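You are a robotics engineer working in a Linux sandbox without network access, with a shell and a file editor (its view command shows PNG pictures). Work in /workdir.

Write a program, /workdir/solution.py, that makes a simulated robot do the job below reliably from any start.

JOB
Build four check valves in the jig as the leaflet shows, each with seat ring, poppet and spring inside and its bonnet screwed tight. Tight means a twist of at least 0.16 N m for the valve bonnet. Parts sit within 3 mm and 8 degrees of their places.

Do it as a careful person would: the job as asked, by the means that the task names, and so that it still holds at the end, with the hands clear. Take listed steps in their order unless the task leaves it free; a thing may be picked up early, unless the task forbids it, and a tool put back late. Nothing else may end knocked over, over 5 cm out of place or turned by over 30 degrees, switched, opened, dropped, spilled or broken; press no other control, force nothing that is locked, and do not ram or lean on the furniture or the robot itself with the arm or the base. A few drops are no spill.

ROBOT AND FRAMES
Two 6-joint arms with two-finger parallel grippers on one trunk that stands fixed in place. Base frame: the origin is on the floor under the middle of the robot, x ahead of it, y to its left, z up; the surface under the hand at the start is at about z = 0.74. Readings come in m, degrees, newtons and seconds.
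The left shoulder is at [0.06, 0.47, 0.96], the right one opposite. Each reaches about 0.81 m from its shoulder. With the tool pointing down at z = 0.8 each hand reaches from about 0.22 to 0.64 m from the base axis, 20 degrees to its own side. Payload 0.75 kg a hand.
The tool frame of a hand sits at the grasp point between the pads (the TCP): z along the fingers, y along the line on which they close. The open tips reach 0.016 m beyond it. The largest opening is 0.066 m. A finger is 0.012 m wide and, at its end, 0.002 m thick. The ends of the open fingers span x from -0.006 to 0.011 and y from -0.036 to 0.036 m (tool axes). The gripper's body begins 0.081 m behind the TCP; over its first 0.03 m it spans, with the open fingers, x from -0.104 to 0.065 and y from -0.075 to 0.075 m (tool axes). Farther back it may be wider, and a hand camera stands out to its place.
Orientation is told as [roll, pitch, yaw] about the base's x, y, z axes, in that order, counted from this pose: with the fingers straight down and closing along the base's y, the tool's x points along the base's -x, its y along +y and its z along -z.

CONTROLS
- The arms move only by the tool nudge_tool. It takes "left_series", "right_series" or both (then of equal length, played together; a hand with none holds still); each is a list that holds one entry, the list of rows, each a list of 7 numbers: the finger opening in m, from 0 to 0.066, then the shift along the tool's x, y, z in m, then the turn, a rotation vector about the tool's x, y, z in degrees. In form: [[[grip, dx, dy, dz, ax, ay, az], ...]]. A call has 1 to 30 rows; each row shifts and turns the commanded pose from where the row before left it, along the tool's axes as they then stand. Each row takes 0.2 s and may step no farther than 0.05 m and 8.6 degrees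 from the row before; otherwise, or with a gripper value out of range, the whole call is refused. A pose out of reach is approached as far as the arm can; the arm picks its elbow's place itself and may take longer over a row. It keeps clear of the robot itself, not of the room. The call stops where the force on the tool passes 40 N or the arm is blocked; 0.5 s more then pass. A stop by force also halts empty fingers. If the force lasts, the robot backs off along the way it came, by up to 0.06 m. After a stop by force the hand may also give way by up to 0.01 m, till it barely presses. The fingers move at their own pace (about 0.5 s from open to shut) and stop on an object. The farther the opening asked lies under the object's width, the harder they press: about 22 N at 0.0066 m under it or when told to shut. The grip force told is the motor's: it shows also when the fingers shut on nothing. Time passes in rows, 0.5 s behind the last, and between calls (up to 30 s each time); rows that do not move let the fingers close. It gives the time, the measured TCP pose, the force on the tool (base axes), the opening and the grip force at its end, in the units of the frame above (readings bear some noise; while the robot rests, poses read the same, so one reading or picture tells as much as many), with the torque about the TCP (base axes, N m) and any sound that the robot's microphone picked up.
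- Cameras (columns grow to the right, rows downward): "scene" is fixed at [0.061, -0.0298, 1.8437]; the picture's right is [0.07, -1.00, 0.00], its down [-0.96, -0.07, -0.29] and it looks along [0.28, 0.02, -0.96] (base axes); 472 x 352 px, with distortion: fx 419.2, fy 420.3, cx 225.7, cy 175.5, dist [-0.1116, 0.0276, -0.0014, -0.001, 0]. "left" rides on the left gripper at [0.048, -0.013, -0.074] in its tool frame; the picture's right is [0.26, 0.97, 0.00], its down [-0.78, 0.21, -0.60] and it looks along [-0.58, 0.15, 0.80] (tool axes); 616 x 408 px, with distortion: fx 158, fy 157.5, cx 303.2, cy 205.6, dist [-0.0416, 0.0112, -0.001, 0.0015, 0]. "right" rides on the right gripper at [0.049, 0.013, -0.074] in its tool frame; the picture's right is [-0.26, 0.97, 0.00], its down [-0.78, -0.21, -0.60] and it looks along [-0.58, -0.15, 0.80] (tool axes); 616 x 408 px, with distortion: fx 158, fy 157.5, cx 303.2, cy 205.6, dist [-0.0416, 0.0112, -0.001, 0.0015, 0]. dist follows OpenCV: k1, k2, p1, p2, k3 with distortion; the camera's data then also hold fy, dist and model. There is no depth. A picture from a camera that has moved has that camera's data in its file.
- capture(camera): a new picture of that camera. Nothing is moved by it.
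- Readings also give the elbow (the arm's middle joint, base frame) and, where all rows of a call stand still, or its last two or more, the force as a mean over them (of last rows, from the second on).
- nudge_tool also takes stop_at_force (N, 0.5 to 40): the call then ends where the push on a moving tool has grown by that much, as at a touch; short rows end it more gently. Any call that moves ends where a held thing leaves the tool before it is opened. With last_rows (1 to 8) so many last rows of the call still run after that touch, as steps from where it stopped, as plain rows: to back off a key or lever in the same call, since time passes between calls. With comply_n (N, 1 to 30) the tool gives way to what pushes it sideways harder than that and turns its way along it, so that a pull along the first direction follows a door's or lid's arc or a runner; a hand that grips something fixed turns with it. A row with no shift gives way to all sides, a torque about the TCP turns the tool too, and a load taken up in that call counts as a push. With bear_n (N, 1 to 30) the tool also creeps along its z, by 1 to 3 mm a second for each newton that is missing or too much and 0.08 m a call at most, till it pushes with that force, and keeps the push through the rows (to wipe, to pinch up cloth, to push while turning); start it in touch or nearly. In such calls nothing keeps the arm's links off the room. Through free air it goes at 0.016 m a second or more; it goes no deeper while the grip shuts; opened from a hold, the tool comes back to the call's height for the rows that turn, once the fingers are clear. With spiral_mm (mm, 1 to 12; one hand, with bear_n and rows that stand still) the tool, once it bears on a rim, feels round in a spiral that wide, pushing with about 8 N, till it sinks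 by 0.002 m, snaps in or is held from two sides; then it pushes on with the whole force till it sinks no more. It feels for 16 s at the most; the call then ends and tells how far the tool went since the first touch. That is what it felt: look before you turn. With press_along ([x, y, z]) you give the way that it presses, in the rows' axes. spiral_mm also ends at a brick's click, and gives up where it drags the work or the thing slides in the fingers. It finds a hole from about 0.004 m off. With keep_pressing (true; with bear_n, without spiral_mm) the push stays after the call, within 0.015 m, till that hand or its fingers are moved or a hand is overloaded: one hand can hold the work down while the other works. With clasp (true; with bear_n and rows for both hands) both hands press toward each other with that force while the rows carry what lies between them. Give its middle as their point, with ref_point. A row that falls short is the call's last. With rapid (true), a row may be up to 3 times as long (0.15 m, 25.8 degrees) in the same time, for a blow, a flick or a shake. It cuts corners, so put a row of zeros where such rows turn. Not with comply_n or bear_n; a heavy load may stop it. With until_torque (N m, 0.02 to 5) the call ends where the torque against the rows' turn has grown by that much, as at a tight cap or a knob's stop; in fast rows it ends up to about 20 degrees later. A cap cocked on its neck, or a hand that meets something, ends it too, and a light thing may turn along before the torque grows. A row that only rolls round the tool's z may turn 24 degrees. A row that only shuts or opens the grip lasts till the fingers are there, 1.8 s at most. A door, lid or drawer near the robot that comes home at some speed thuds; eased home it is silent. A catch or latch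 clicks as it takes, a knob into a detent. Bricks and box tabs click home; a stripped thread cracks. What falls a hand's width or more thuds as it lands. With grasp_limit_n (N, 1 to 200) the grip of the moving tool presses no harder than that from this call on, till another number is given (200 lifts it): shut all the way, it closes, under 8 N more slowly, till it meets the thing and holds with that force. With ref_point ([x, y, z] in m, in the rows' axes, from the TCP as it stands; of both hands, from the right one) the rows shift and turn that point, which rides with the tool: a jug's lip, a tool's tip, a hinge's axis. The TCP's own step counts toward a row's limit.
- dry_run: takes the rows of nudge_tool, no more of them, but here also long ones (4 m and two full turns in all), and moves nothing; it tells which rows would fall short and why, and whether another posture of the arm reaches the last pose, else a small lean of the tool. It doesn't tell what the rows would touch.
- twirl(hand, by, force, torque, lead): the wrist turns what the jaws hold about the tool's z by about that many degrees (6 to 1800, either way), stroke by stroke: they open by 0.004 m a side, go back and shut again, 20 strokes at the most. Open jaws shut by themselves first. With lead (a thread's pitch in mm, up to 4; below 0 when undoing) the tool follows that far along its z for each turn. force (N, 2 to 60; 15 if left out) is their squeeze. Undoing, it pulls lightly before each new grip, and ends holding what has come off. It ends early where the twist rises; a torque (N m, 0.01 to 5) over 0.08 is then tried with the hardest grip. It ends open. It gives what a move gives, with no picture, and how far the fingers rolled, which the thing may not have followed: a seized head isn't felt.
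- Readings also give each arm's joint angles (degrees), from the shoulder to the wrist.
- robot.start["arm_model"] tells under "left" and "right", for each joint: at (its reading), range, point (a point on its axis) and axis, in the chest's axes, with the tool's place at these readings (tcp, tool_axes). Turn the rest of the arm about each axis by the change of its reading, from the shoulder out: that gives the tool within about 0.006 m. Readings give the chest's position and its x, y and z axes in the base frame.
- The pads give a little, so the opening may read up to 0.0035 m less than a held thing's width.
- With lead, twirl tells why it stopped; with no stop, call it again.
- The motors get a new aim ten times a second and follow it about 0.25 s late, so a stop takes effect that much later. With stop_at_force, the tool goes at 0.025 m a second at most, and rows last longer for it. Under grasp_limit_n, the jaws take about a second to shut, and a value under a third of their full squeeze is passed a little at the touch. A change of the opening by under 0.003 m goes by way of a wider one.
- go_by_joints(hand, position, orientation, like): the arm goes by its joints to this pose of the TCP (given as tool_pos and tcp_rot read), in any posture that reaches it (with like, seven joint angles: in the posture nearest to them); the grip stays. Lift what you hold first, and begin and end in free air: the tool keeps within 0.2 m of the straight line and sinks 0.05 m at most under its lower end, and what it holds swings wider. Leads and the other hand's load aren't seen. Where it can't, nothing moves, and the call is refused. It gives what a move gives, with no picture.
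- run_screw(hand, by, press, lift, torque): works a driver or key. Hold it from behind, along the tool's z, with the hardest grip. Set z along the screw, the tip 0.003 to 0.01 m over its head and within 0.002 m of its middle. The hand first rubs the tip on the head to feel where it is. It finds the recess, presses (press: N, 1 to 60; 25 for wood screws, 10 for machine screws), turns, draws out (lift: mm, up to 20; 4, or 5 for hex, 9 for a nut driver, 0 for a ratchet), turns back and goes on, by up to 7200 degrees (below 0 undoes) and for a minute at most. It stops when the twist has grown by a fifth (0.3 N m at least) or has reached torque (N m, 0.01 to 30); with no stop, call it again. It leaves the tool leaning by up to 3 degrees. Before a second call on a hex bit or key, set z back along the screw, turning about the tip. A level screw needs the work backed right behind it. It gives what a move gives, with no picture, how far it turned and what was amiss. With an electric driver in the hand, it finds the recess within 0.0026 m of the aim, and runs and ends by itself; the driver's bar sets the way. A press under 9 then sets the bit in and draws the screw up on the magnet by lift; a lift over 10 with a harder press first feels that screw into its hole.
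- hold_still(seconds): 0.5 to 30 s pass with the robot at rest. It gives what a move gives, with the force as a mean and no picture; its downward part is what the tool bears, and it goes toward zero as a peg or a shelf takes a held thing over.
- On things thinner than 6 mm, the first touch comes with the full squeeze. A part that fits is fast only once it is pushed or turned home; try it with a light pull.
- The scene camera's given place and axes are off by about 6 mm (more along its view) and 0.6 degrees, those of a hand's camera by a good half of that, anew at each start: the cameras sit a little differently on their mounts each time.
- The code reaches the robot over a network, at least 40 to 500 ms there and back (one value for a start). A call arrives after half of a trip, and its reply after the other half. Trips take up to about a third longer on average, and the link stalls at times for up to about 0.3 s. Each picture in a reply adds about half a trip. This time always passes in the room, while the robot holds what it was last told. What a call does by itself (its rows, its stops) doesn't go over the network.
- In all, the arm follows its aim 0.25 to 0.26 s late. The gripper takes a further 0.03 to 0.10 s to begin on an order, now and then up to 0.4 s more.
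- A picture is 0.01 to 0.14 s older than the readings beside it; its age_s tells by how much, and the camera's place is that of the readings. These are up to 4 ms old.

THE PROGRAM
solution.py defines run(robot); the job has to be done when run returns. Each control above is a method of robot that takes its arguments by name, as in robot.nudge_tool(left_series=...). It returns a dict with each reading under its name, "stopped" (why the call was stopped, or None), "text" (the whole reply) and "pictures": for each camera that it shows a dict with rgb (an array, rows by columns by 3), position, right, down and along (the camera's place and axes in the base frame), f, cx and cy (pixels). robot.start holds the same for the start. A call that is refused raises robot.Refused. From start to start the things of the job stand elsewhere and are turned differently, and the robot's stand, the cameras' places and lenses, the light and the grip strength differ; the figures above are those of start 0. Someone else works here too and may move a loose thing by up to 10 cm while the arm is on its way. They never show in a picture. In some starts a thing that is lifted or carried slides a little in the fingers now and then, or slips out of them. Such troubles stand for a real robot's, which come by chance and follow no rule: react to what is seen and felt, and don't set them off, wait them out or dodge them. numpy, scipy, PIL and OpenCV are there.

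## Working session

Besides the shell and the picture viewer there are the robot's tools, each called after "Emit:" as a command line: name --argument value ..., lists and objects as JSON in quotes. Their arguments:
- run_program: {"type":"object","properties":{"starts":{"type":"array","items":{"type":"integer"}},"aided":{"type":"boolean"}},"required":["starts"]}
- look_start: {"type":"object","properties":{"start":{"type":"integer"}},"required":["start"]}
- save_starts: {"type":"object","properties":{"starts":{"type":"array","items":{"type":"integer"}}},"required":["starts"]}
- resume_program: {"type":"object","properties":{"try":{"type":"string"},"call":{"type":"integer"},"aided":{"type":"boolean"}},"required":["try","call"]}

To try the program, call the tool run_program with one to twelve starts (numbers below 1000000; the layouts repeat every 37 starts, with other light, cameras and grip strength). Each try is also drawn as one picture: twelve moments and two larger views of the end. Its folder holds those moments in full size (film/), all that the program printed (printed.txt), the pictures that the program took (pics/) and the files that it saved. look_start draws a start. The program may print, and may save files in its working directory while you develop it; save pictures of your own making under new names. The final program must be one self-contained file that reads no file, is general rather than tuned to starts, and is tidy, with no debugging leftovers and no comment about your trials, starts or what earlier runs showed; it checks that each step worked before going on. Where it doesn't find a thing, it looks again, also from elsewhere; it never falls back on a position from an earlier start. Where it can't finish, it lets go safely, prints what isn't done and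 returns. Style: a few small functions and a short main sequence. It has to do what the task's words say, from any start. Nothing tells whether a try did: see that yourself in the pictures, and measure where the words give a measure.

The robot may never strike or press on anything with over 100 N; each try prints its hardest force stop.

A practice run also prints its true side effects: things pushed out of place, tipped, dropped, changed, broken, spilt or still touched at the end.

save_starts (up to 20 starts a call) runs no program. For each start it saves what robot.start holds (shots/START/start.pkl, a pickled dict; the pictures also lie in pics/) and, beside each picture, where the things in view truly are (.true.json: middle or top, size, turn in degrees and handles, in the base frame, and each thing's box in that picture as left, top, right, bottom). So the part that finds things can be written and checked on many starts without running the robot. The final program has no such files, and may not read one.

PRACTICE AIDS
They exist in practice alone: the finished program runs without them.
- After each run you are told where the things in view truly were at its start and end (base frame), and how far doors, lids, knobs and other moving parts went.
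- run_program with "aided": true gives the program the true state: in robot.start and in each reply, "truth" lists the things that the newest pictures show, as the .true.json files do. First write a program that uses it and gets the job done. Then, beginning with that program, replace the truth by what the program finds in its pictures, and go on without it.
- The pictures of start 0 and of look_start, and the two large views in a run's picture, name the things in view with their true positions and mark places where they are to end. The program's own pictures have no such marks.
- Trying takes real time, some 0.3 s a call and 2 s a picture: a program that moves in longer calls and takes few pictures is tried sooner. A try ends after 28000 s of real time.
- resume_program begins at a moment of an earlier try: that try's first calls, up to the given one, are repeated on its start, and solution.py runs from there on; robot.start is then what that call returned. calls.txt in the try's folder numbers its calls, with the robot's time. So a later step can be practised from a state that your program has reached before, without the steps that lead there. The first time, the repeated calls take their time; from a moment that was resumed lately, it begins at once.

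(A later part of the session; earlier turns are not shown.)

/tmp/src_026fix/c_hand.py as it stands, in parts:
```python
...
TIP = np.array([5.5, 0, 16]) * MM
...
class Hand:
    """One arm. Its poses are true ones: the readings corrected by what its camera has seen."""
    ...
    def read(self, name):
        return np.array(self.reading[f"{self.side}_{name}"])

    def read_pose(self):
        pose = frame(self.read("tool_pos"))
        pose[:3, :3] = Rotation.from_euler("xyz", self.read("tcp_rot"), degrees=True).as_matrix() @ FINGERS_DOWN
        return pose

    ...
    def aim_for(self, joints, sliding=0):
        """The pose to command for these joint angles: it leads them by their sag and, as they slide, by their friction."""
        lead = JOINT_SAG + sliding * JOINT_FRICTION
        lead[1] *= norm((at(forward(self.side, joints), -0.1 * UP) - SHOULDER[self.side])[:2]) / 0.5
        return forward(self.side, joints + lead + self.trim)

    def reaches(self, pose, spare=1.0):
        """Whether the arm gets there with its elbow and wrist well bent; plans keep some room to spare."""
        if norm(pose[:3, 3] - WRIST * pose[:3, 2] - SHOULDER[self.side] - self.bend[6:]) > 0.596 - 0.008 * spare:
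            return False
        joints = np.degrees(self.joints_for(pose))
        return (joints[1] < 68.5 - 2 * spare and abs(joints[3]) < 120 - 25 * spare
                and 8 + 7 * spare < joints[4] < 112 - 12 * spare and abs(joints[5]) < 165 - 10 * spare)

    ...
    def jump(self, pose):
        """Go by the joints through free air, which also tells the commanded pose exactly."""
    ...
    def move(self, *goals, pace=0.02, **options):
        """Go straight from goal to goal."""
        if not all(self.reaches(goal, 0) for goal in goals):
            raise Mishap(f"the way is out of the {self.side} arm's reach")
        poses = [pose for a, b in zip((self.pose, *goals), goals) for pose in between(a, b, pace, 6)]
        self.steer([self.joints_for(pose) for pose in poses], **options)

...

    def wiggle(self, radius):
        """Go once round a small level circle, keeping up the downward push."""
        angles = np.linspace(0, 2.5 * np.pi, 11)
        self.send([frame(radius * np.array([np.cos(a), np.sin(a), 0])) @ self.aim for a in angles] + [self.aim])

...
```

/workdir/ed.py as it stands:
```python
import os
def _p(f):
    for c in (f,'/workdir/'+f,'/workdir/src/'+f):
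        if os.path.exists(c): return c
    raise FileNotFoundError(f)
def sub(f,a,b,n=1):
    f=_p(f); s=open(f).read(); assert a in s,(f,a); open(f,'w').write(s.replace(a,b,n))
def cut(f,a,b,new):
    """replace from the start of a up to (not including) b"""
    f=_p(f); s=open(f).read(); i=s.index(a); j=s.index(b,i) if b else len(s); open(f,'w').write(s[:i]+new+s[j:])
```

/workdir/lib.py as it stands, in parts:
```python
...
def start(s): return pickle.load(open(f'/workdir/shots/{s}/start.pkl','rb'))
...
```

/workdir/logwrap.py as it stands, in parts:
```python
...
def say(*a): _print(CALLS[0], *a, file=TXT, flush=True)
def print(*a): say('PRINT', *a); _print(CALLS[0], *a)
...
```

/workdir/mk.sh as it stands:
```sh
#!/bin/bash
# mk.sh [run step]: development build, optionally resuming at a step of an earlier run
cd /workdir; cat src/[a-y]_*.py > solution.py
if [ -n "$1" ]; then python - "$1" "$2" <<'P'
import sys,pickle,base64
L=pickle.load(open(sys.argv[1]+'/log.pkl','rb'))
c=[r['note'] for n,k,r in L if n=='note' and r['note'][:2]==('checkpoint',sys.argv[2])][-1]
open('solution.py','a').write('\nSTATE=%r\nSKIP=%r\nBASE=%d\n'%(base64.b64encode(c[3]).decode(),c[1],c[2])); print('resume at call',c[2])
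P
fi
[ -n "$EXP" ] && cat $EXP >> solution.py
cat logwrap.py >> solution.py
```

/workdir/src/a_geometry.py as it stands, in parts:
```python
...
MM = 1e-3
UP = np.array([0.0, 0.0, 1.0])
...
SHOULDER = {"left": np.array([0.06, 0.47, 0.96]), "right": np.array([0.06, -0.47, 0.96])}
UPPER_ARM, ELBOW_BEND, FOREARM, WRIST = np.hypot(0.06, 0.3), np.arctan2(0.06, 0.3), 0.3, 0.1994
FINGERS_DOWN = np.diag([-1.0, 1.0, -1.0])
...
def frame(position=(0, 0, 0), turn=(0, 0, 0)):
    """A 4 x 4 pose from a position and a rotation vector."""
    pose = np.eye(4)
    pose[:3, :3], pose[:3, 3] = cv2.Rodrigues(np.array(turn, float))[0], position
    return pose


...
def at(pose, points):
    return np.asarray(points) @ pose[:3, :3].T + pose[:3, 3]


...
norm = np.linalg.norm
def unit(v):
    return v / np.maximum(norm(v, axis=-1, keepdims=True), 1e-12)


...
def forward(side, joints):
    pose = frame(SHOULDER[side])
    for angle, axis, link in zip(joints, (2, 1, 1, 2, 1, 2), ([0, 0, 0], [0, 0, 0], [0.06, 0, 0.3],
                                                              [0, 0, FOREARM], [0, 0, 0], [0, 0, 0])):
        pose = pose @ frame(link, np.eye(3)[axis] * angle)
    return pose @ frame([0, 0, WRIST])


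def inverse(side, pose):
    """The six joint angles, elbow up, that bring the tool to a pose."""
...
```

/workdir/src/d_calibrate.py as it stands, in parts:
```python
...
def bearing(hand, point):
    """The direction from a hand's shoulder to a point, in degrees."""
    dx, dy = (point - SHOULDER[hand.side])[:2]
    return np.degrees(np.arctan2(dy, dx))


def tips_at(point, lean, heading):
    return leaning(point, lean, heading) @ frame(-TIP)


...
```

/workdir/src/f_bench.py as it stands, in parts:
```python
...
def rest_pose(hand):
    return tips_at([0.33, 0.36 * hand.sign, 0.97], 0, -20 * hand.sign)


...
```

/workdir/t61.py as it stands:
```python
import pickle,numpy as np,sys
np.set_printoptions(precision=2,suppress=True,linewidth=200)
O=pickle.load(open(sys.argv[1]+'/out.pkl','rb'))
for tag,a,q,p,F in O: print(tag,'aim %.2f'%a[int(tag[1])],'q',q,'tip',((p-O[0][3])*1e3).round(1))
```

Emit:
run_program --starts '[2]'

```text
start 2: the program ran to its end; ended at 92 s after 80 calls; force stops 0; side effects: none; picture: runs/031_start2/film.png
truly, at the start (base frame, m): valve body middle [0.546, 0.066, 0.76], turned -77.0 degrees; valve body middle [0.438, 0.177, 0.764], turned 151.0 degrees; valve body middle [0.317, 0.115, 0.76], turned -1.0 degrees; valve body middle [0.536, 0.192, 0.764], turned 144.0 degrees; seat ring middle [0.652, -0.33, 0.744], turned -168.0 degrees; seat ring middle [0.395, -0.397, 0.744], turned 31.0 degrees; seat ring middle [0.324, 0.043, 0.744], turned 80.0 degrees; seat ring middle [0.596, -0.294, 0.744], turned -154.0 degrees; poppet middle [0.433, -0.341, 0.757], turned -100.0 degrees; poppet middle [0.316, -0.104, 0.753], turned -94.0 degrees; poppet middle [0.533, -0.155, 0.753], turned -58.0 degrees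; poppet middle [0.561, -0.075, 0.753], turned -137.0 degrees; valve spring middle [0.391, -0.045, 0.75], turned -175.0 degrees; valve spring middle [0.264, -0.098, 0.75], turned 114.0 degrees; valve spring middle [0.395, -0.167, 0.75], turned -161.0 degrees; valve spring middle [0.412, -0.235, 0.754], turned 84.0 degrees
truly, at the end (base frame, m): valve body middle [0.546, 0.066, 0.76], turned -77.0 degrees; valve body middle [0.438, 0.177, 0.764], turned 151.0 degrees; valve body middle [0.317, 0.115, 0.76], turned -1.0 degrees; valve body middle [0.536, 0.192, 0.764], turned 144.0 degrees; seat ring middle [0.652, -0.33, 0.744], turned -168.0 degrees; seat ring middle [0.395, -0.397, 0.744], turned 31.0 degrees; seat ring middle [0.324, 0.043, 0.744], turned 80.0 degrees; seat ring middle [0.596, -0.294, 0.744], turned -154.0 degrees; poppet middle [0.433, -0.341, 0.757], turned -100.0 degrees; poppet middle [0.316, -0.104, 0.753], turned -94.0 degrees; poppet middle [0.533, -0.155, 0.753], turned -58.0 degrees; poppet middle [0.561, -0.075, 0.753], turned -137.0 degrees; valve spring middle [0.391, -0.045, 0.75], turned -175.0 degrees; valve spring middle [0.264, -0.098, 0.75], turned 114.0 degrees; valve spring middle [0.395, -0.167, 0.75], turned -161.0 degrees; valve spring middle [0.412, -0.235, 0.754], turned 84.0 degrees
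```

```bash
cd /workdir; python t61.py runs/031_start2
```

```text
j1 aim -0.15 q [-0.14  0.32  0.09  0.04 -0.07  0.06] tip [0. 0. 0.]
j1 aim 0.05 q [-0.22  0.58 -0.02  0.11  0.14  0.02] tip [-0.8 -0.  -2.3]
j1 aim 0.25 q [-0.24  0.75  0.01  0.08  0.14  0.34] tip [-1.3  0.1 -4.3]
j1 aim 0.45 q [-0.28  1.16  0.16  0.2   0.05 -0.13] tip [-2.1  0.7 -9.4]
j1 aim 0.65 q [-0.28  1.15  0.2   0.08 -0.15  0.31] tip [-2.1  0.1 -9.4]
j1 aim 0.87 q [-0.23  1.55 -0.   -0.08  0.14  0.43] tip [ -2.4   0.8 -12.8]
j1 aim 1.06 q [-0.24  1.66  0.09 -0.14  0.24  0.52] tip [ -3.2   1.4 -14.7]
j1 aim 1.25 q [-0.27  1.88  0.08 -0.02  0.41  0.12] tip [ -3.8   2.  -17.1]
j1 aim 1.45 q [-0.27  2.07  0.07 -0.13  0.17  0.43] tip [ -3.7   1.4 -18.8]
j1 aim 1.66 q [-0.27  2.35 -0.02  0.07  0.16  0.28] tip [ -3.3   1.8 -21.1]
j1 aim 1.85 q [-0.24  2.43  0.   -0.25  0.27  0.58] tip [ -4.2   1.9 -22.4]
j1 aim 2.04 q [-0.28  2.55 -0.02  0.13  0.11  0.02] tip [ -3.3   1.9 -23. ]
j1 aim 2.27 q [-0.24  2.6   0.16  0.03 -0.07 -0.01] tip [ -3.7   2.2 -24.7]
j1 aim 2.46 q [-0.25  2.81  0.08  0.02 -0.09  0.15] tip [ -3.7   2.  -26.3]
j4 aim 0.05 q [-0.27  2.85  0.24  0.12 -0.15  0.05] tip [ -4.1   2.6 -27.6]
j4 aim 0.10 q [-0.26  2.91  0.21  0.06 -0.09  0.09] tip [ -4.2   2.7 -28.1]
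j4 aim 0.18 q [-0.29  2.9   0.32  0.09  0.03  0.03] tip [ -5.1   3.2 -28.9]
j4 aim 0.27 q [-0.3   2.88  0.42  0.09  0.07 -0.07] tip [ -5.5   3.6 -29.3]
j4 aim 0.33 q [-0.28  2.89  0.39 -0.05  0.25  0.31] tip [ -5.9   4.  -29.5]
j4 aim 0.40 q [-0.27  3.01  0.27  0.14  0.55  0.02] tip [ -5.9   5.  -30.3]
j4 aim 0.45 q [-0.29  2.96  0.34  0.3   0.38 -0.19] tip [ -5.4   4.8 -29.9]
j4 aim 0.54 q [-0.31  3.02  0.36 -0.04  0.49  0.18] tip [ -6.7   4.6 -30.9]
j4 aim 0.60 q [-0.28  3.01  0.37 -0.09  0.69  0.34] tip [ -7.1   5.3 -31.1]
j4 aim 0.67 q [-0.28  3.06  0.26  0.15  0.75  0.01] tip [ -6.3   5.5 -30.9]
j4 aim 0.60 q [-0.32  3.04  0.36  0.13  0.86  0.34] tip [ -7.2   5.9 -31.5]
j4 aim 0.54 q [-0.29  2.99  0.47 -0.05  0.72  0.39] tip [ -7.5   5.7 -31.6]
j4 aim 0.45 q [-0.29  3.05  0.37 -0.23  0.81  0.49] tip [ -7.8   5.3 -31.8]
j4 aim 0.40 q [-0.29  3.05  0.39  0.1   0.37 -0.09] tip [ -6.2   4.7 -31.3]
j4 aim 0.33 q [-0.3   3.04  0.5   0.17  0.19  0.12] tip [ -6.1   4.7 -31.5]
j4 aim 0.27 q [-0.26  3.1   0.42  0.05  0.04  0.32] tip [ -5.5   4.1 -31.6]
j4 aim 0.18 q [-0.27  3.1   0.44  0.26 -0.02  0.36] tip [ -5.1   4.3 -31.6]
j4 aim 0.10 q [-0.2   3.16  0.48 -0.1  -0.15  0.26] tip [ -5.4   4.1 -32.5]
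j4 aim 0.05 q [-0.19  3.15  0.57  0.1  -0.15  0.24] tip [ -5.1   4.8 -32.8]
j4 aim -0.03 q [-0.18  3.12  0.65 -0.07 -0.16  0.34] tip [ -5.7   4.8 -33.1]
j4 aim -0.10 q [-0.16  3.19  0.53 -0.08  0.11  0.38] tip [ -5.8   5.4 -33.4]
j4 aim -0.16 q [-0.18  3.18  0.56 -0.17 -0.29  0.5 ] tip [ -5.4   4.1 -33.1]
j4 aim -0.23 q [-0.2   3.22  0.45 -0.02 -0.15  0.31] tip [ -5.1   4.2 -32.9]
j4 aim -0.32 q [-0.18  3.23  0.44 -0.21 -0.22  0.35] tip [ -5.3   3.7 -32.9]
j1 aim -0.34 q [-0.04  0.24  0.1   0.26 -0.02  0.02] tip [-0.1 -1.1  0.8]
j1 aim -0.13 q [ 0.    0.59  0.12 -0.01  0.04  0.44] tip [-0.9 -0.6 -3.3]
j1 aim 0.06 q [ 0.01  0.75  0.15 -0.07 -0.06  0.73] tip [-1.  -0.7 -5. ]
j1 aim 0.26 q [ 0.    0.7   0.59 -0.1  -0.37  0.32] tip [-1.9 -0.2 -6.9]
j1 aim 0.47 q [-0.04  0.94  0.5   0.05  0.21  0.17] tip [-3.1  1.4 -9.5]
j1 aim 0.68 q [-0.03  0.99  0.53 -0.02 -0.03  0.48] tip [ -2.8   0.9 -10. ]
j1 aim 0.87 q [ 0.    1.25  0.63 -0.13 -0.    0.62] tip [ -3.5   1.6 -13.5]
j1 aim 1.06 q [-0.    1.64  0.51 -0.1   0.06  0.47] tip [ -3.7   1.9 -16.9]
j1 aim 1.26 q [-0.05  1.7   0.53  0.11 -0.04  0.01] tip [ -3.5   1.8 -17.4]
j1 aim 1.47 q [-0.02  1.87  0.69  0.06 -0.17  0.2 ] tip [ -3.8   2.4 -20. ]
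j1 aim 1.66 q [-0.03  2.16  0.68  0.17 -0.1   0.09] tip [ -4.2   3.  -23.2]
j1 aim 1.86 q [-0.04  2.37  0.59 -0.09 -0.11  0.6 ] tip [ -4.7   2.5 -25. ]
j1 aim 2.09 q [-0.06  2.53  0.76  0.12 -0.14  0.31] tip [ -5.1   3.4 -27.5]
j1 aim 2.27 q [-0.07  2.68  0.7  -0.03 -0.17  0.38] tip [ -5.5   2.9 -28.7]
j4 aim -0.11 q [-0.02  2.73  0.61 -0.04 -0.04  0.53] tip [ -5.2   3.5 -28.9]
j4 aim -0.06 q [-0.05  2.72  0.68 -0.06 -0.11  0.6 ] tip [ -5.5   3.3 -29.2]
j4 aim 0.00 q [-0.03  2.7   0.81 -0.01 -0.2   0.48] tip [ -5.5   3.7 -29.6]
j4 aim 0.09 q [-0.04  2.73  0.76  0.02 -0.05  0.27] tip [ -5.7   3.9 -29.8]
j4 aim 0.16 q [-0.01  2.87  0.65 -0.31  0.12  0.59] tip [ -6.4   3.8 -30.9]
j4 aim 0.23 q [-0.06  2.9   0.64 -0.04  0.2   0.57] tip [ -6.3   4.3 -31.1]
j4 aim 0.29 q [-0.02  2.91  0.63 -0.09  0.4   0.73] tip [ -6.5   5.  -31.4]
j4 aim 0.35 q [ 0.01  2.92  0.64 -0.04  0.3   0.45] tip [ -6.    5.1 -31.4]
j4 aim 0.42 q [-0.    2.95  0.63 -0.05  0.39  0.34] tip [ -6.3   5.2 -31.8]
j4 aim 0.51 q [-0.03  2.96  0.72  0.11  0.46  0.31] tip [ -6.6   5.9 -32.4]
j4 aim 0.42 q [-0.01  3.01  0.65 -0.07  0.52  0.43] tip [ -6.9   5.6 -32.7]
j4 aim 0.35 q [-0.02  3.02  0.66 -0.05  0.39  0.5 ] tip [ -6.6   5.3 -32.7]
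j4 aim 0.29 q [-0.    2.97  0.8  -0.04  0.07  0.49] tip [ -6.3   5.  -32.7]
j4 aim 0.23 q [0.   2.97 0.83 0.04 0.09 0.25] tip [ -6.2   5.3 -32.8]
j4 aim 0.16 q [ 0.02  2.99  0.77 -0.16  0.03  0.59] tip [ -6.2   4.8 -32.8]
j4 aim 0.09 q [ 0.    2.97  0.85 -0.03  0.02  0.48] tip [ -6.3   5.1 -33. ]
j4 aim 0.00 q [ 0.01  2.99  0.82  0.1  -0.02  0.22] tip [ -5.8   5.2 -32.9]
j4 aim -0.06 q [0.   3.02 0.68 0.   0.28 0.48] tip [ -6.2   5.3 -32.7]
j4 aim -0.11 q [ 0.01  3.13  0.45 -0.07  0.04  0.55] tip [ -5.2   3.8 -32.2]
j4 aim -0.19 q [ 0.01  3.09  0.57 -0.04  0.08  0.61] tip [ -5.6   4.4 -32.5]
j4 aim -0.26 q [ 0.    3.09  0.57  0.04 -0.11  0.36] tip [ -5.    3.9 -32.3]
j4 aim -0.33 q [ 0.03  3.13  0.49 -0.07 -0.22  0.27] tip [ -4.6   3.4 -32.2]
j4 aim -0.41 q [ 0.04  3.14  0.49 -0.2  -0.17  0.27] tip [ -5.    3.3 -32.4]
j4 aim -0.48 q [-0.01  3.07  0.66  0.04 -0.52  0.24] tip [ -4.6   2.9 -32.2]
```

```bash
cd /workdir; cp -r src /tmp/src_027; python - <<'E'
from ed import *
sub('c_hand.py','    def wiggle(self, radius):','''    def sink(self, point, target, gate, level=0.5 * MM):
        """Lower a point of the tool to a target by plain small steps, until it is there or rests on something.

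        Above the height of the gate nothing is in its way; there it waits until it is over the target."""
        owed = stalls = 0
        for _ in range(24):
            here = at(self.pose, point)
            miss, free = target - here, here[2] > gate
            waiting = free and norm(miss[:2]) > level
            if stalls == 4 or miss[2] > -0.7 * MM and not waiting:
                break
            drop = np.clip(here[2] - gate - 2 * MM if waiting else -miss[2], 0, 3 * MM)
            drop = max(0, drop + stalls * MM - owed)
            self.send([frame(np.r_[np.clip(0.8 * miss[:2], -2 * MM, 2 * MM), -drop]) @ self.aim])
            fallen = here[2] - at(self.pose, point)[2]
            clear = here[2] - fallen > gate
            owed = 0 if clear else max(0, owed + drop - fallen)
            stalls = 0 if clear or fallen > 0.5 * MM else stalls + 1

    def wiggle(self, radius):''')
E
cat > e14.py <<'E'

def run(robot):
    hands = [Hand(robot, side) for side in SHOULDER]
    out = []; rng = np.random.default_rng(int(robot.start['left_tool_pos'][0] * 1e4))
    for h in hands: h.jump(rest_pose(h))
    for h in hands:
        send = h.send
        def spy(*a, **k):
            send(*a, **k); path.append(at(h.pose, TIP))
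        h.send = spy
        for k in range(7):
            while True:
                p = np.array([rng.uniform(0.42, 0.52), h.sign * rng.uniform(-0.1, 0.12), 0.835]); lean = rng.uniform(10, 40)
                pose = tips_at(p, lean, bearing(h, p) + rng.uniform(-40, 40))
                if h.reaches(pose) and h.reaches(frame(0.05 * UP) @ pose): break
            path = []
            h.move(frame(0.03 * UP) @ pose, frame(0.014 * UP) @ pose, rests=1)
            path = [at(h.pose, TIP)]
            h.sink(TIP, p - 5 * MM * UP, p[2] + MM)
            out.append((np.array(path) - p, lean, norm((p - SHOULDER[h.side])[:2]), unit((p - SHOULDER[h.side])[:2])))
            h.move(frame(0.04 * UP) @ h.pose)
        h.move(rest_pose(h))
    pickle.dump(out, open('out.pkl', 'wb'))
E
EXP=e14.py ./mk.sh; cat > t61.py <<'E'
import pickle,numpy as np,sys,glob
np.set_printoptions(precision=1,suppress=True,linewidth=200)
R=[]
for d in glob.glob('runs/%s_*'%sys.argv[1]):
  for P,lean,r,u in pickle.load(open(d+'/out.pkl','rb')):
    P=P*1e3; Q=np.c_[P[:,:2]@u,P[:,:2]@[-u[1],u[0]],P[:,2]]
    k=np.argmax(P[:,2]<0); f=P[k-1,2]/(P[k-1,2]-P[k,2]); e=Q[k-1]*(1-f)+Q[k]*f
    R.append((len(P)-1,np.hypot(*e[:2]),np.hypot(*Q[k:,:2].T).max(),P[-1,2],e[0],e[1]))
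    if len(sys.argv)>2 and len(R)<=int(sys.argv[2]): print('lean %.0f r %.2f'%(lean,r),' '.join('%.1f,%.1f,%.1f'%tuple(q) for q in Q))
R=np.array(R); np.set_printoptions(precision=2)
for i,n in enumerate(['calls','entry','inside','endz','radial','tangential']): print(n,np.percentile(R[:,i],[0,10,50,75,90,100]))
E
```

```text
(no output)
```

Emit:
run_program --starts '[1,2,3]'

```text
start 1: the program ran to its end; ended at 201 s after 169 calls; force stops 0; side effects: none; picture: runs/032_start1/film.png
truly, at the start (base frame, m): valve body middle [0.359, 0.04, 0.76], turned -26.0 degrees; valve body middle [0.318, -0.038, 0.76], turned 168.0 degrees; valve body middle [0.557, 0.258, 0.764], turned -174.0 degrees; valve body middle [0.596, 0.054, 0.76], turned 1.0 degrees; seat ring middle [0.607, -0.118, 0.744], turned 48.0 degrees; seat ring middle [0.32, -0.391, 0.744], turned -17.0 degrees; seat ring middle [0.412, -0.17, 0.744], turned 170.0 degrees; seat ring middle [0.351, -0.101, 0.744], turned 160.0 degrees; poppet middle [0.668, -0.376, 0.753], turned -111.0 degrees; poppet middle [0.444, -0.477, 0.753], turned 28.0 degrees; poppet middle [0.394, -0.028, 0.753], turned 118.0 degrees; poppet middle [0.381, -0.312, 0.757], turned 101.0 degrees; valve spring middle [0.651, -0.303, 0.75], turned -53.0 degrees; valve spring middle [0.361, -0.466, 0.75], turned -158.0 degrees; valve spring middle [0.484, -0.483, 0.75], turned -50.0 degrees; valve spring middle [0.372, -0.366, 0.754], turned -141.0 degrees
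truly, at the end (base frame, m): valve body middle [0.359, 0.04, 0.76], turned -26.0 degrees; valve body middle [0.318, -0.038, 0.76], turned 168.0 degrees; valve body middle [0.557, 0.258, 0.764], turned -174.0 degrees; valve body middle [0.596, 0.054, 0.76], turned 1.0 degrees; seat ring middle [0.607, -0.118, 0.744], turned 48.0 degrees; seat ring middle [0.32, -0.391, 0.744], turned -17.0 degrees; seat ring middle [0.412, -0.17, 0.744], turned 170.0 degrees; seat ring middle [0.351, -0.101, 0.744], turned 160.0 degrees; poppet middle [0.668, -0.376, 0.753], turned -111.0 degrees; poppet middle [0.444, -0.477, 0.753], turned 28.0 degrees; poppet middle [0.394, -0.028, 0.753], turned 118.0 degrees; poppet middle [0.381, -0.312, 0.757], turned 101.0 degrees; valve spring middle [0.651, -0.303, 0.75], turned -53.0 degrees; valve spring middle [0.361, -0.466, 0.75], turned -158.0 degrees; valve spring middle [0.484, -0.483, 0.75], turned -50.0 degrees; valve spring middle [0.372, -0.366, 0.754], turned -141.0 degrees

start 2: the program ran to its end; ended at 185 s after 154 calls; force stops 0; side effects: none; picture: runs/032_start2/film.png
truly, at the start (base frame, m): valve body middle [0.546, 0.066, 0.76], turned -77.0 degrees; valve body middle [0.438, 0.177, 0.764], turned 151.0 degrees; valve body middle [0.317, 0.115, 0.76], turned -1.0 degrees; valve body middle [0.536, 0.192, 0.764], turned 144.0 degrees; seat ring middle [0.652, -0.33, 0.744], turned -168.0 degrees; seat ring middle [0.395, -0.397, 0.744], turned 31.0 degrees; seat ring middle [0.324, 0.043, 0.744], turned 80.0 degrees; seat ring middle [0.596, -0.294, 0.744], turned -154.0 degrees; poppet middle [0.433, -0.341, 0.757], turned -100.0 degrees; poppet middle [0.316, -0.104, 0.753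], turned -94.0 degrees; poppet middle [0.533, -0.155, 0.753], turned -58.0 degrees; poppet middle [0.561, -0.075, 0.753], turned -137.0 degrees; valve spring middle [0.391, -0.045, 0.75], turned -175.0 degrees; valve spring middle [0.264, -0.098, 0.75], turned 114.0 degrees; valve spring middle [0.395, -0.167, 0.75], turned -161.0 degrees; valve spring middle [0.412, -0.235, 0.754], turned 84.0 degrees
truly, at the end (base frame, m): valve body middle [0.546, 0.066, 0.76], turned -77.0 degrees; valve body middle [0.438, 0.177, 0.764], turned 151.0 degrees; valve body middle [0.317, 0.115, 0.76], turned -1.0 degrees; valve body middle [0.536, 0.192, 0.764], turned 144.0 degrees; seat ring middle [0.652, -0.33, 0.744], turned -168.0 degrees; seat ring middle [0.395, -0.397, 0.744], turned 31.0 degrees; seat ring middle [0.324, 0.043, 0.744], turned 80.0 degrees; seat ring middle [0.596, -0.294, 0.744], turned -154.0 degrees; poppet middle [0.433, -0.341, 0.757], turned -100.0 degrees; poppet middle [0.316, -0.104, 0.753], turned -94.0 degrees; poppet middle [0.533, -0.155, 0.753], turned -58.0 degrees; poppet middle [0.561, -0.075, 0.753], turned -137.0 degrees; valve spring middle [0.391, -0.045, 0.75], turned -175.0 degrees; valve spring middle [0.264, -0.098, 0.75], turned 114.0 degrees; valve spring middle [0.395, -0.167, 0.75], turned -161.0 degrees; valve spring middle [0.412, -0.235, 0.754], turned 84.0 degrees

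start 3: the program ran to its end; ended at 209 s after 162 calls; force stops 0; side effects: none; picture: runs/032_start3/film.png
truly, at the start (base frame, m): valve body middle [0.412, 0.045, 0.76], turned -1.0 degrees; valve body middle [0.423, -0.046, 0.76], turned 44.0 degrees; valve body middle [0.396, 0.188, 0.76], turned 28.0 degrees; valve body middle [0.76, 0.297, 0.76], turned 93.0 degrees; seat ring middle [0.417, 0.132, 0.744], turned 138.0 degrees; seat ring middle [0.337, -0.064, 0.744], turned 95.0 degrees; seat ring middle [0.311, 0.046, 0.744], turned -68.0 degrees; seat ring middle [0.517, -0.338, 0.744], turned 147.0 degrees; poppet middle [0.365, 0.004, 0.753], turned 132.0 degrees; poppet middle [0.642, -0.382, 0.753], turned -3.0 degrees; poppet middle [0.607, -0.082, 0.753], turned -88.0 degrees; poppet middle [0.421, -0.239, 0.757], turned -125.0 degrees; valve spring middle [0.37, 0.113, 0.75], turned 18.0 degrees; valve spring middle [0.366, -0.248, 0.754], turned -147.0 degrees; valve spring middle [0.615, -0.017, 0.75], turned -150.0 degrees; valve spring middle [0.433, -0.137, 0.754], turned -146.0 degrees
truly, at the end (base frame, m): valve body middle [0.412, 0.045, 0.76], turned -1.0 degrees; valve body middle [0.423, -0.046, 0.76], turned 44.0 degrees; valve body middle [0.396, 0.188, 0.76], turned 28.0 degrees; valve body middle [0.76, 0.297, 0.76], turned 93.0 degrees; seat ring middle [0.417, 0.132, 0.744], turned 138.0 degrees; seat ring middle [0.337, -0.064, 0.744], turned 95.0 degrees; seat ring middle [0.311, 0.046, 0.744], turned -68.0 degrees; seat ring middle [0.517, -0.338, 0.744], turned 147.0 degrees; poppet middle [0.365, 0.004, 0.753], turned 132.0 degrees; poppet middle [0.642, -0.382, 0.753], turned -3.0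 degrees; poppet middle [0.421, -0.239, 0.757], turned -125.0 degrees; valve spring middle [0.37, 0.113, 0.75], turned 18.0 degrees; valve spring middle [0.366, -0.248, 0.754], turned -147.0 degrees; valve spring middle [0.433, -0.137, 0.754], turned -146.0 degrees; valve bonnet middle [0.518, 0.336, 0.767], turned -60.0 degrees; valve bonnet middle [0.319, 0.383, 0.763], turned -114.0 degrees
```

```bash
cd /workdir; python t61.py 032 20
```

```text
lean 39 r 0.59 -4.4,1.1,9.7 -2.7,-0.0,5.3 -0.0,-0.7,2.8 0.7,-0.7,3.2 1.0,-0.6,3.3 1.1,-0.6,3.3 1.3,-0.3,3.3 1.1,-0.6,3.2 0.3,-0.6,2.2 0.1,-0.5,1.9 -0.0,0.0,1.7 -0.7,0.1,0.4 -0.5,0.2,0.4 -0.2,0.4,0.3 -0.1,0.6,-1.7 -0.2,0.7,-1.9 -0.1,0.7,-3.1 -0.1,0.8,-3.3 0.4,0.7,-3.2 0.7,0.1,-3.1 0.7,0.0,-3.6 0.0,-0.4,-4.5
lean 26 r 0.62 -1.3,-1.6,12.3 -0.8,-2.2,9.2 -1.4,-2.2,5.4 -1.0,-0.1,1.7 -0.6,0.4,-0.2 -0.8,0.4,-3.0 -0.5,0.2,-5.7
lean 21 r 0.57 0.4,-3.4,14.1 -0.4,-0.8,10.3 0.5,0.6,7.1 0.5,1.2,4.8 -0.1,1.4,3.0 -0.9,1.5,0.5 -0.9,1.1,-2.2 -0.8,0.5,-5.3
lean 33 r 0.62 0.3,-0.4,15.5 0.4,0.1,12.2 -0.4,0.6,8.1 -0.7,0.8,4.0 -0.5,0.8,3.7 -0.9,0.8,0.4 -2.4,0.1,-5.2
lean 38 r 0.64 -1.6,1.7,9.6 -1.9,1.0,3.4 -0.1,0.0,3.4 0.4,-0.1,0.9 1.7,-0.2,1.1 1.3,-0.7,0.2 1.4,-1.0,-1.1 -0.5,-0.7,-5.0
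lean 40 r 0.62 0.2,0.6,14.5 0.1,0.5,11.2 0.5,0.4,8.3 -0.1,0.3,6.4 0.0,0.7,1.5 -0.2,0.7,-0.2 0.2,0.7,-0.6 -0.3,0.7,-2.9 -0.3,0.3,-4.4
lean 31 r 0.57 4.1,-0.1,13.0 0.4,0.1,8.2 -0.5,0.2,6.7 0.0,0.2,3.6 -0.0,-0.1,1.6 0.4,-0.4,-0.6 -0.1,-0.1,-2.6 -0.7,-0.0,-3.7 -1.1,0.0,-4.5
lean 16 r 0.57 -1.0,2.1,12.1 -1.3,2.1,10.6 -1.6,0.7,5.1 -1.9,0.0,2.9 -1.5,-0.1,1.9 2.5,-0.5,2.5 2.6,-0.4,1.8 -0.7,-0.7,-2.5 -0.3,-0.8,-2.6 0.8,-0.7,-2.4 1.2,-0.7,-2.6 0.1,-0.7,-4.9
lean 27 r 0.52 0.7,-1.4,17.9 -0.3,0.6,15.1 -0.9,0.6,11.3 -0.9,0.8,5.9 -1.3,0.7,1.3 -1.0,0.8,0.8 -1.0,-0.2,-2.6 -0.8,-0.6,-6.3
lean 33 r 0.54 0.3,0.1,14.9 0.2,-0.3,11.9 0.8,-0.1,8.8 0.2,-0.5,6.2 -0.7,-0.4,2.9 -1.1,-0.3,1.8 -1.4,-0.2,0.3 -2.0,-0.1,-2.6 -1.7,0.1,-6.3
lean 33 r 0.64 -2.8,0.8,11.5 -1.9,0.8,7.5 -0.8,1.0,4.4 -0.1,0.7,3.6 0.2,0.3,2.5 1.2,-0.1,-0.8 3.0,0.2,-0.2 0.5,-0.0,-4.4
lean 37 r 0.69 -1.3,-1.3,7.5 -0.9,-1.5,5.0 -0.6,-1.5,3.9 0.4,-1.6,2.3 0.9,-0.3,1.8 0.4,-0.3,-0.3 0.1,-0.3,-3.0 0.1,-0.3,-3.2 0.3,0.1,-3.2 -0.2,-0.1,-5.4
lean 18 r 0.61 -0.8,0.8,16.1 -1.6,-0.1,7.8 -1.6,-0.1,4.0 1.3,-0.1,3.1 1.6,-0.2,2.9 -0.4,-0.3,-1.3 -0.9,-0.4,-3.3 -1.0,-0.5,-3.5 -0.9,-0.4,-3.4 -0.5,-0.4,-3.3 0.8,-0.4,-4.4
lean 19 r 0.59 0.2,-0.4,14.6 -0.9,-0.5,10.7 -0.4,-0.7,8.4 -0.2,-0.9,6.2 -0.1,-0.2,3.8 0.2,-0.1,-0.3 0.7,-0.0,-3.1 1.0,0.1,-4.3
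lean 39 r 0.61 -2.5,1.0,13.2 -3.2,-0.3,7.2 -0.8,-0.2,3.0 -0.1,-0.3,2.9 0.7,-0.7,-0.5 2.5,-0.8,0.5 1.6,-1.0,-1.2 -0.3,-1.0,-3.7 -0.5,-1.2,-4.0 -0.3,0.0,-4.1 -0.0,0.4,-4.1 0.3,0.4,-4.5
lean 19 r 0.53 0.9,-0.5,15.4 0.3,-0.6,12.3 0.3,-0.4,8.9 -0.9,-0.3,6.1 -1.4,-0.4,2.1 -1.3,-0.3,1.4 -1.7,-0.3,-0.9 -1.6,-0.2,-3.6 0.2,-0.4,-5.6
lean 33 r 0.61 -0.4,-1.8,16.1 -0.4,-0.4,13.0 -0.6,1.1,8.1 -0.3,1.2,4.0 -1.0,1.4,0.7 -0.6,1.3,-1.9 -0.3,1.6,-4.3 -0.3,0.2,-5.3
lean 26 r 0.54 2.3,0.4,14.8 0.1,0.5,10.9 -0.2,0.4,8.7 -0.0,0.3,5.5 -0.5,0.4,3.0 -0.7,0.3,2.6 -0.6,0.6,2.0 -0.9,-0.1,1.4 -1.1,-0.3,0.9 -1.2,-0.5,-4.3
lean 29 r 0.58 -1.2,-1.8,13.2 -1.5,-1.9,10.3 -1.1,-1.8,5.2 -1.2,0.6,2.0 -1.0,0.6,2.0 -1.2,0.5,1.5 1.2,0.4,2.0 1.4,0.4,2.1 1.4,0.4,2.1 1.4,0.4,1.9 -0.1,0.6,0.3 0.7,0.3,0.2 0.7,0.3,0.0 -0.7,0.3,-2.5 -0.9,0.3,-2.8 -1.2,-0.6,-3.0 -1.2,-0.7,-3.2 -1.3,-0.7,-5.3
lean 34 r 0.58 0.8,0.3,14.9 0.2,0.3,12.4 -0.6,0.0,9.5 -0.2,-0.4,6.3 0.3,-0.9,3.4 -0.5,-0.7,2.3 -0.7,-0.7,1.7 -0.8,-0.7,1.3 -1.3,-0.6,0.7 -2.1,-0.2,-4.8
calls [ 6.   6.   8.  10.  13.9 21. ]
entry [0.22 0.38 0.9  1.31 1.54 2.21]
inside [0.52 0.75 1.29 1.8  2.25 3.03]
endz [-7.72 -6.17 -4.98 -4.42 -4.32 -0.77]
radial [-2.15 -1.4  -0.18  0.46  0.82  1.28]
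tangential [-0.84 -0.64  0.04  0.5   0.73  1.42]
```

```bash
cd /workdir; cp t61.py t64.py; cat > e14.py <<'E'

def run(robot):
    hands = [Hand(robot, side) for side in SHOULDER]
    out = []
    h = hands[0]
    h.jump(rest_pose(h))
    pose = tips_at([0.5, 0.05, 0.88], 25, -25)
    h.move(frame(0.03*UP) @ pose, pose, rests=2)
    base = inverse(h.side, h.aim); q0 = h.joints
    def rec(tag): out.append((tag, np.degrees(inverse(h.side, h.aim) - q0), np.degrees(h.joints - q0), at(h.read_pose(), TIP), h.reading['time_s']))
    def go(j, d):
        base[j] += np.radians(d); h.aim = forward(h.side, base)
        angles = Rotation.from_matrix(h.aim[:3, :3] @ FINGERS_DOWN).as_euler("xyz", degrees=True)
        h.reading = robot.go_by_joints(hand=h.side, position=h.aim[:3, 3].tolist(), orientation=angles.tolist(), like=h.read('joint angles').tolist())
        rec('j%d' % j)
    for k in range(14): go(1, 0.2)
    for d in [0.07] * 10 + [-0.07] * 14: go(4, d)
    for d in [0.1] * 8 + [-0.1] * 10: go(3, d)
    say(h.reading['text'])
    pickle.dump(out, open('out.pkl', 'wb'))
E
EXP=e14.py ./mk.sh; cat > t61.py <<'E'
import pickle,numpy as np,sys
np.set_printoptions(precision=2,suppress=True,linewidth=200)
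O=pickle.load(open(sys.argv[1]+'/out.pkl','rb'))
for tag,a,q,p,F in O: print(tag,F,'aim %.2f'%a[int(tag[1])],'q',q,'tip',((p-O[0][3])*1e3).round(1))
E
```

```text
(no output)
```

Emit:
run_program --starts '[2]'

```text
start 2: the program ran to its end; ended at 52 s after 58 calls; force stops 0; side effects: none; picture: runs/033_start2/film.png
truly, at the start (base frame, m): valve body middle [0.546, 0.066, 0.76], turned -77.0 degrees; valve body middle [0.438, 0.177, 0.764], turned 151.0 degrees; valve body middle [0.317, 0.115, 0.76], turned -1.0 degrees; valve body middle [0.536, 0.192, 0.764], turned 144.0 degrees; seat ring middle [0.652, -0.33, 0.744], turned -168.0 degrees; seat ring middle [0.395, -0.397, 0.744], turned 31.0 degrees; seat ring middle [0.324, 0.043, 0.744], turned 80.0 degrees; seat ring middle [0.596, -0.294, 0.744], turned -154.0 degrees; poppet middle [0.433, -0.341, 0.757], turned -100.0 degrees; poppet middle [0.316, -0.104, 0.753], turned -94.0 degrees; poppet middle [0.533, -0.155, 0.753], turned -58.0 degrees; poppet middle [0.561, -0.075, 0.753], turned -137.0 degrees; valve spring middle [0.391, -0.045, 0.75], turned -175.0 degrees; valve spring middle [0.264, -0.098, 0.75], turned 114.0 degrees; valve spring middle [0.395, -0.167, 0.75], turned -161.0 degrees; valve spring middle [0.412, -0.235, 0.754], turned 84.0 degrees
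truly, at the end (base frame, m): valve body middle [0.546, 0.066, 0.76], turned -77.0 degrees; valve body middle [0.438, 0.177, 0.764], turned 151.0 degrees; valve body middle [0.317, 0.115, 0.76], turned -1.0 degrees; valve body middle [0.536, 0.192, 0.764], turned 144.0 degrees; seat ring middle [0.652, -0.33, 0.744], turned -168.0 degrees; seat ring middle [0.395, -0.397, 0.744], turned 31.0 degrees; seat ring middle [0.324, 0.043, 0.744], turned 80.0 degrees; seat ring middle [0.596, -0.294, 0.744], turned -154.0 degrees; poppet middle [0.433, -0.341, 0.757], turned -100.0 degrees; poppet middle [0.316, -0.104, 0.753], turned -94.0 degrees; poppet middle [0.533, -0.155, 0.753], turned -58.0 degrees; poppet middle [0.561, -0.075, 0.753], turned -137.0 degrees; valve spring middle [0.391, -0.045, 0.75], turned -175.0 degrees; valve spring middle [0.264, -0.098, 0.75], turned 114.0 degrees; valve spring middle [0.395, -0.167, 0.75], turned -161.0 degrees; valve spring middle [0.412, -0.235, 0.754], turned 84.0 degrees
```

```bash
cd /workdir; python t61.py runs/033_start2; tail -25 runs/033_start2/log.txt | cut -c1-200 | grep -v "^left\|^right"
```

```text
j1 8.5 aim -0.29 q [-0.13  0.01  0.52  0.2  -0.36 -0.33] tip [0. 0. 0.]
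j1 9.3 aim -0.09 q [-0.17  0.22  0.63  0.23 -0.45 -0.15] tip [-0.5  0.2 -2.7]
j1 10.1 aim 0.11 q [-0.14  0.4   0.46  0.05 -0.33 -0.11] tip [-0.7 -0.  -3.9]
j1 10.9 aim 0.31 q [-0.18  0.54  0.66  0.28 -0.24 -0.34] tip [-1.4  1.2 -6.6]
j1 11.7 aim 0.51 q [-0.2   0.64  0.67  0.18 -0.28 -0.41] tip [-1.9  0.9 -7.7]
j1 12.5 aim 0.71 q [-0.2   1.03  0.47  0.23 -0.24 -0.29] tip [ -1.6   0.8 -10.6]
j1 13.3 aim 0.91 q [-0.19  1.09  0.67  0.17 -0.43 -0.18] tip [ -2.    1.1 -12.3]
j1 14.2 aim 1.11 q [-0.21  1.24  0.83  0.22 -0.5  -0.27] tip [ -2.6   1.6 -14.7]
j1 14.9 aim 1.31 q [-0.22  1.49  0.67  0.34 -0.44 -0.46] tip [ -2.3   1.6 -16.4]
j1 15.7 aim 1.51 q [-0.21  2.07  0.62  0.03  0.11  0.13] tip [ -4.6   3.3 -23.1]
j1 16.5 aim 1.71 q [-0.22  2.13  0.54  0.02  0.13  0.12] tip [ -4.5   3.1 -23.2]
j1 17.3 aim 1.91 q [-0.2   2.14  0.56 -0.02 -0.15  0.25] tip [ -4.    2.4 -23.2]
j1 18.1 aim 2.11 q [-0.23  2.37  0.63 -0.09 -0.14  0.14] tip [ -4.9   2.7 -26. ]
j1 18.9 aim 2.31 q [-0.24  2.7   0.66 -0.02 -0.15  0.13] tip [ -5.3   3.2 -29.6]
j4 19.7 aim -0.08 q [-0.24  2.72  0.73  0.05 -0.11  0.07] tip [ -5.6   3.8 -30.3]
j4 20.5 aim -0.01 q [-0.24  2.75  0.67  0.05 -0.09  0.08] tip [ -5.5   3.7 -30.3]
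j4 21.3 aim 0.06 q [-0.25  2.77  0.64  0.05 -0.07  0.07] tip [ -5.5   3.6 -30.3]
j4 22.1 aim 0.13 q [-0.24  2.79  0.62  0.05 -0.07  0.08] tip [ -5.4   3.6 -30.4]
j4 22.9 aim 0.20 q [-0.24  2.77  0.69  0.05 -0.13  0.07] tip [ -5.5   3.7 -30.6]
j4 23.7 aim 0.27 q [-0.22  2.8   0.66 -0.05 -0.05  0.25] tip [ -5.6   3.8 -30.8]
j4 24.4 aim 0.34 q [-0.22  2.82  0.64 -0.04  0.17 -0.03] tip [ -6.    4.4 -31.2]
j4 25.2 aim 0.41 q [-0.22  2.82  0.64 -0.04  0.17 -0.03] tip [ -6.    4.4 -31.2]
j4 26.0 aim 0.48 q [-0.22  2.82  0.64 -0.04  0.17 -0.03] tip [ -6.    4.4 -31.2]
j4 26.8 aim 0.55 q [-0.22  2.83  0.65 -0.04  0.16 -0.03] tip [ -6.    4.4 -31.3]
j4 27.6 aim 0.48 q [-0.26  2.89  0.59  0.13  0.24 -0.27] tip [ -6.    4.5 -31.5]
j4 28.4 aim 0.41 q [-0.24  2.94  0.49  0.06  0.37 -0.2 ] tip [ -6.    4.6 -31.6]
j4 29.2 aim 0.34 q [-0.25  2.93  0.53  0.06  0.35 -0.21] tip [ -6.1   4.6 -31.7]
j4 30.0 aim 0.27 q [-0.26  2.93  0.56  0.03  0.29 -0.11] tip [ -6.2   4.5 -31.9]
j4 30.8 aim 0.20 q [-0.26  2.95  0.54  0.03  0.29 -0.12] tip [ -6.2   4.4 -32. ]
j4 31.6 aim 0.13 q [-0.26  2.95  0.54  0.03  0.29 -0.12] tip [ -6.2   4.4 -32. ]
j4 32.4 aim 0.06 q [-0.26  2.96  0.55  0.03  0.28 -0.12] tip [ -6.2   4.4 -32.1]
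j4 33.2 aim -0.01 q [-0.27  2.98  0.52  0.04  0.29 -0.13] tip [ -6.2   4.3 -32.1]
j4 34.0 aim -0.08 q [-0.26  2.99  0.49  0.03  0.31 -0.12] tip [ -6.1   4.3 -32.1]
j4 34.8 aim -0.15 q [-0.27  3.02  0.35  0.06  0.43 -0.21] tip [ -5.9   4.2 -31.7]
j4 35.6 aim -0.22 q [-0.27  3.06  0.26  0.05  0.48 -0.21] tip [ -5.8   4.  -31.6]
j4 36.4 aim -0.29 q [-0.3   3.1   0.21  0.11 -0.16 -0.37] tip [ -4.4   1.9 -31. ]
j4 37.1 aim -0.36 q [-0.29  3.1   0.26  0.11 -0.2  -0.37] tip [ -4.4   2.  -31.2]
j4 38.0 aim -0.43 q [-0.28  3.07  0.35  0.07 -0.29 -0.25] tip [ -4.5   2.1 -31.4]
j3 38.8 aim 0.21 q [-0.26  3.11  0.28  0.01 -0.17 -0.19] tip [ -4.6   2.2 -31.5]
j3 39.7 aim 0.31 q [-0.26  3.1   0.33  0.01 -0.21 -0.19] tip [ -4.6   2.3 -31.7]
j3 40.5 aim 0.41 q [-0.25  3.1   0.37  0.01 -0.25 -0.19] tip [ -4.6   2.4 -31.9]
j3 41.3 aim 0.51 q [-0.23  3.11  0.65  0.32 -0.55 -0.14] tip [ -4.2   3.4 -33.2]
j3 42.1 aim 0.61 q [-0.27  3.13  0.6   0.56 -0.2  -0.3 ] tip [ -4.5   4.4 -33.4]
j3 42.9 aim 0.71 q [-0.27  3.15  0.54  0.55 -0.16 -0.29] tip [ -4.4   4.3 -33.3]
j3 43.6 aim 0.81 q [-0.27  3.15  0.53  0.55 -0.14 -0.29] tip [ -4.4   4.3 -33.2]
j3 44.4 aim 0.91 q [-0.24  3.2   0.43  0.46 -0.26  0.07] tip [ -3.9   3.8 -33.1]
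j3 45.2 aim 0.81 q [-0.27  3.24  0.39  0.59 -0.2  -0.04] tip [ -3.9   3.8 -33.2]
j3 46.0 aim 0.71 q [-0.27  3.24  0.4   0.59 -0.21 -0.04] tip [ -3.9   3.8 -33.3]
j3 46.8 aim 0.61 q [-0.27  3.25  0.4   0.59 -0.22 -0.05] tip [ -3.9   3.8 -33.4]
j3 47.6 aim 0.51 q [-0.22  3.16  0.61  0.12 -0.43  0.18] tip [ -4.7   3.4 -33.8]
j3 48.4 aim 0.41 q [-0.21  3.15  0.64  0.12 -0.44  0.19] tip [ -4.7   3.5 -33.8]
j3 49.2 aim 0.31 q [-0.21  3.18  0.59  0.12 -0.42  0.2 ] tip [ -4.6   3.4 -33.8]
j3 50.0 aim 0.21 q [-0.21  3.18  0.59  0.12 -0.42  0.2 ] tip [ -4.6   3.4 -33.8]
j3 50.8 aim 0.11 q [-0.21  3.18  0.59  0.12 -0.43  0.19] tip [ -4.6   3.4 -33.9]
j3 51.6 aim 0.01 q [-0.24  3.21  0.55 -0.07 -0.37  0.1 ] tip [ -5.3   2.9 -34.1]
j3 52.4 aim -0.09 q [-0.23  3.24  0.48 -0.19 -0.37  0.19] tip [ -5.3   2.4 -34. ]
58 time_s: 52.4
chest position: [-0.0, -0.0001, 0.9601]
chest axes: [[1.0, 0.0, 0.0], [0.0, 1.0, 0.0], [0.0, 0.0, 1.0]]
58 END real 40 s
```

```bash
cd /workdir; python - <<'E'
from ed import *
cut('c_hand.py','    def sink(self','    def wiggle(self, radius):','''    def step(self, drop, shift=None):
        """Go down by the shoulder, and shift the fingertips by the wrist; the stiff elbow and waist keep still.

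        The wrist heeds a small turn only along with a larger one, so the tool then rolls to and fro."""
        wrist = at(self.aim, -WRIST * UP)
        arm = wrist - SHOULDER[self.side]
        aim = frame(drop * np.r_[arm[:2] * arm[2] / (arm[:2] @ arm[:2]), -1]) @ self.aim
        if shift is None:
            return self.send([aim])
        lever = at(self.aim, TIP) - wrist
        turn = np.cross(lever, np.r_[shift, -shift @ lever[:2] / lever[2]]) / (lever @ lever)
        aim = frame(wrist, turn) @ frame(-wrist) @ aim
        self.send([aim @ frame(turn=np.radians(3) * UP), aim])

    def sink(self, point, target, gate, level=0.45 * MM):
        """Lower a point of the tool to a target by small steps, until it is there or rests on something.

        Above the height of the gate nothing is in its way; there it waits until it is over the target."""
        owed = stalls = 0
        if self.settled:
            joints = inverse(self.side, self.aim)
            joints[[0, 2]] = inverse(self.side, self.aim_for(self.joints))[[0, 2]]
            self.aim_ = forward(self.side, joints); self.send([self.aim_])
        for _ in range(24):
            here = at(self.pose, point)
            miss = target - here
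            waiting = here[2] > gate and norm(miss[:2]) > level
            if stalls == 4 or miss[2] > -0.7 * MM and not waiting:
                break
            drop = np.clip(here[2] - gate - 2.5 * MM if waiting else -miss[2], 0, 3 * MM)
            drop = max(0, drop + stalls * MM - owed)
            self.step(drop, 0.8 * miss[:2] if waiting else None)
            fallen = here[2] - at(self.pose, point)[2]
            clear = here[2] - fallen > gate
            owed = 0 if clear else max(0, owed + drop - fallen)
            stalls = 0 if clear or fallen > 0.5 * MM else stalls + 1

''')
E
cat > e14.py <<'E'

def run(robot):
    hands = [Hand(robot, side) for side in SHOULDER]
    out = []; rng = np.random.default_rng(int(robot.start['left_tool_pos'][0] * 1e4))
    for h in hands: h.jump(rest_pose(h))
    for h in hands:
        send = h.send
        def spy(*a, **k):
            send(*a, **k); path.append(at(h.pose, TIP))
        h.send = spy
        for k in range(10):
            while True:
                p = np.array([rng.uniform(0.42, 0.52), h.sign * rng.uniform(-0.1, 0.12), 0.81]); lean = rng.uniform(10, 40)
                pose = tips_at(p, lean, bearing(h, p) + rng.uniform(-40, 40))
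                if h.reaches(pose) and h.reaches(frame(0.05 * UP) @ pose): break
            path = []; p[2] += 0.02; pose[2, 3] += 0.02; h.settled = k % 2
            h.move(frame(0.03 * UP) @ pose, frame(0.014 * UP) @ pose, rests=1)
            path = [at(h.pose, TIP)]
            h.sink(TIP, p - 5 * MM * UP, p[2] + MM)
            out.append((np.array(path) - p, lean, norm((p - SHOULDER[h.side])[:2]), unit((p - SHOULDER[h.side])[:2])))
            h.move(frame(0.04 * UP) @ h.pose)
        h.move(rest_pose(h))
    pickle.dump(out, open('out.pkl', 'wb'))
E
EXP=e14.py ./mk.sh; python - <<'E'
from ed import *
sub('t64.py',"for i,n in enumerate(['calls','entry','inside','endz','radial','tangential']): print(n,np.percentile(R[:,i],[0,10,50,75,90,100]))","for i,n in enumerate(['calls','entry','inside','endz','radial','tangential']): print(n,np.percentile(R[::2,i],[0,10,50,75,90,100]),np.percentile(R[1::2,i],[0,10,50,75,90,100]))")
E
```

```text
(no output)
```

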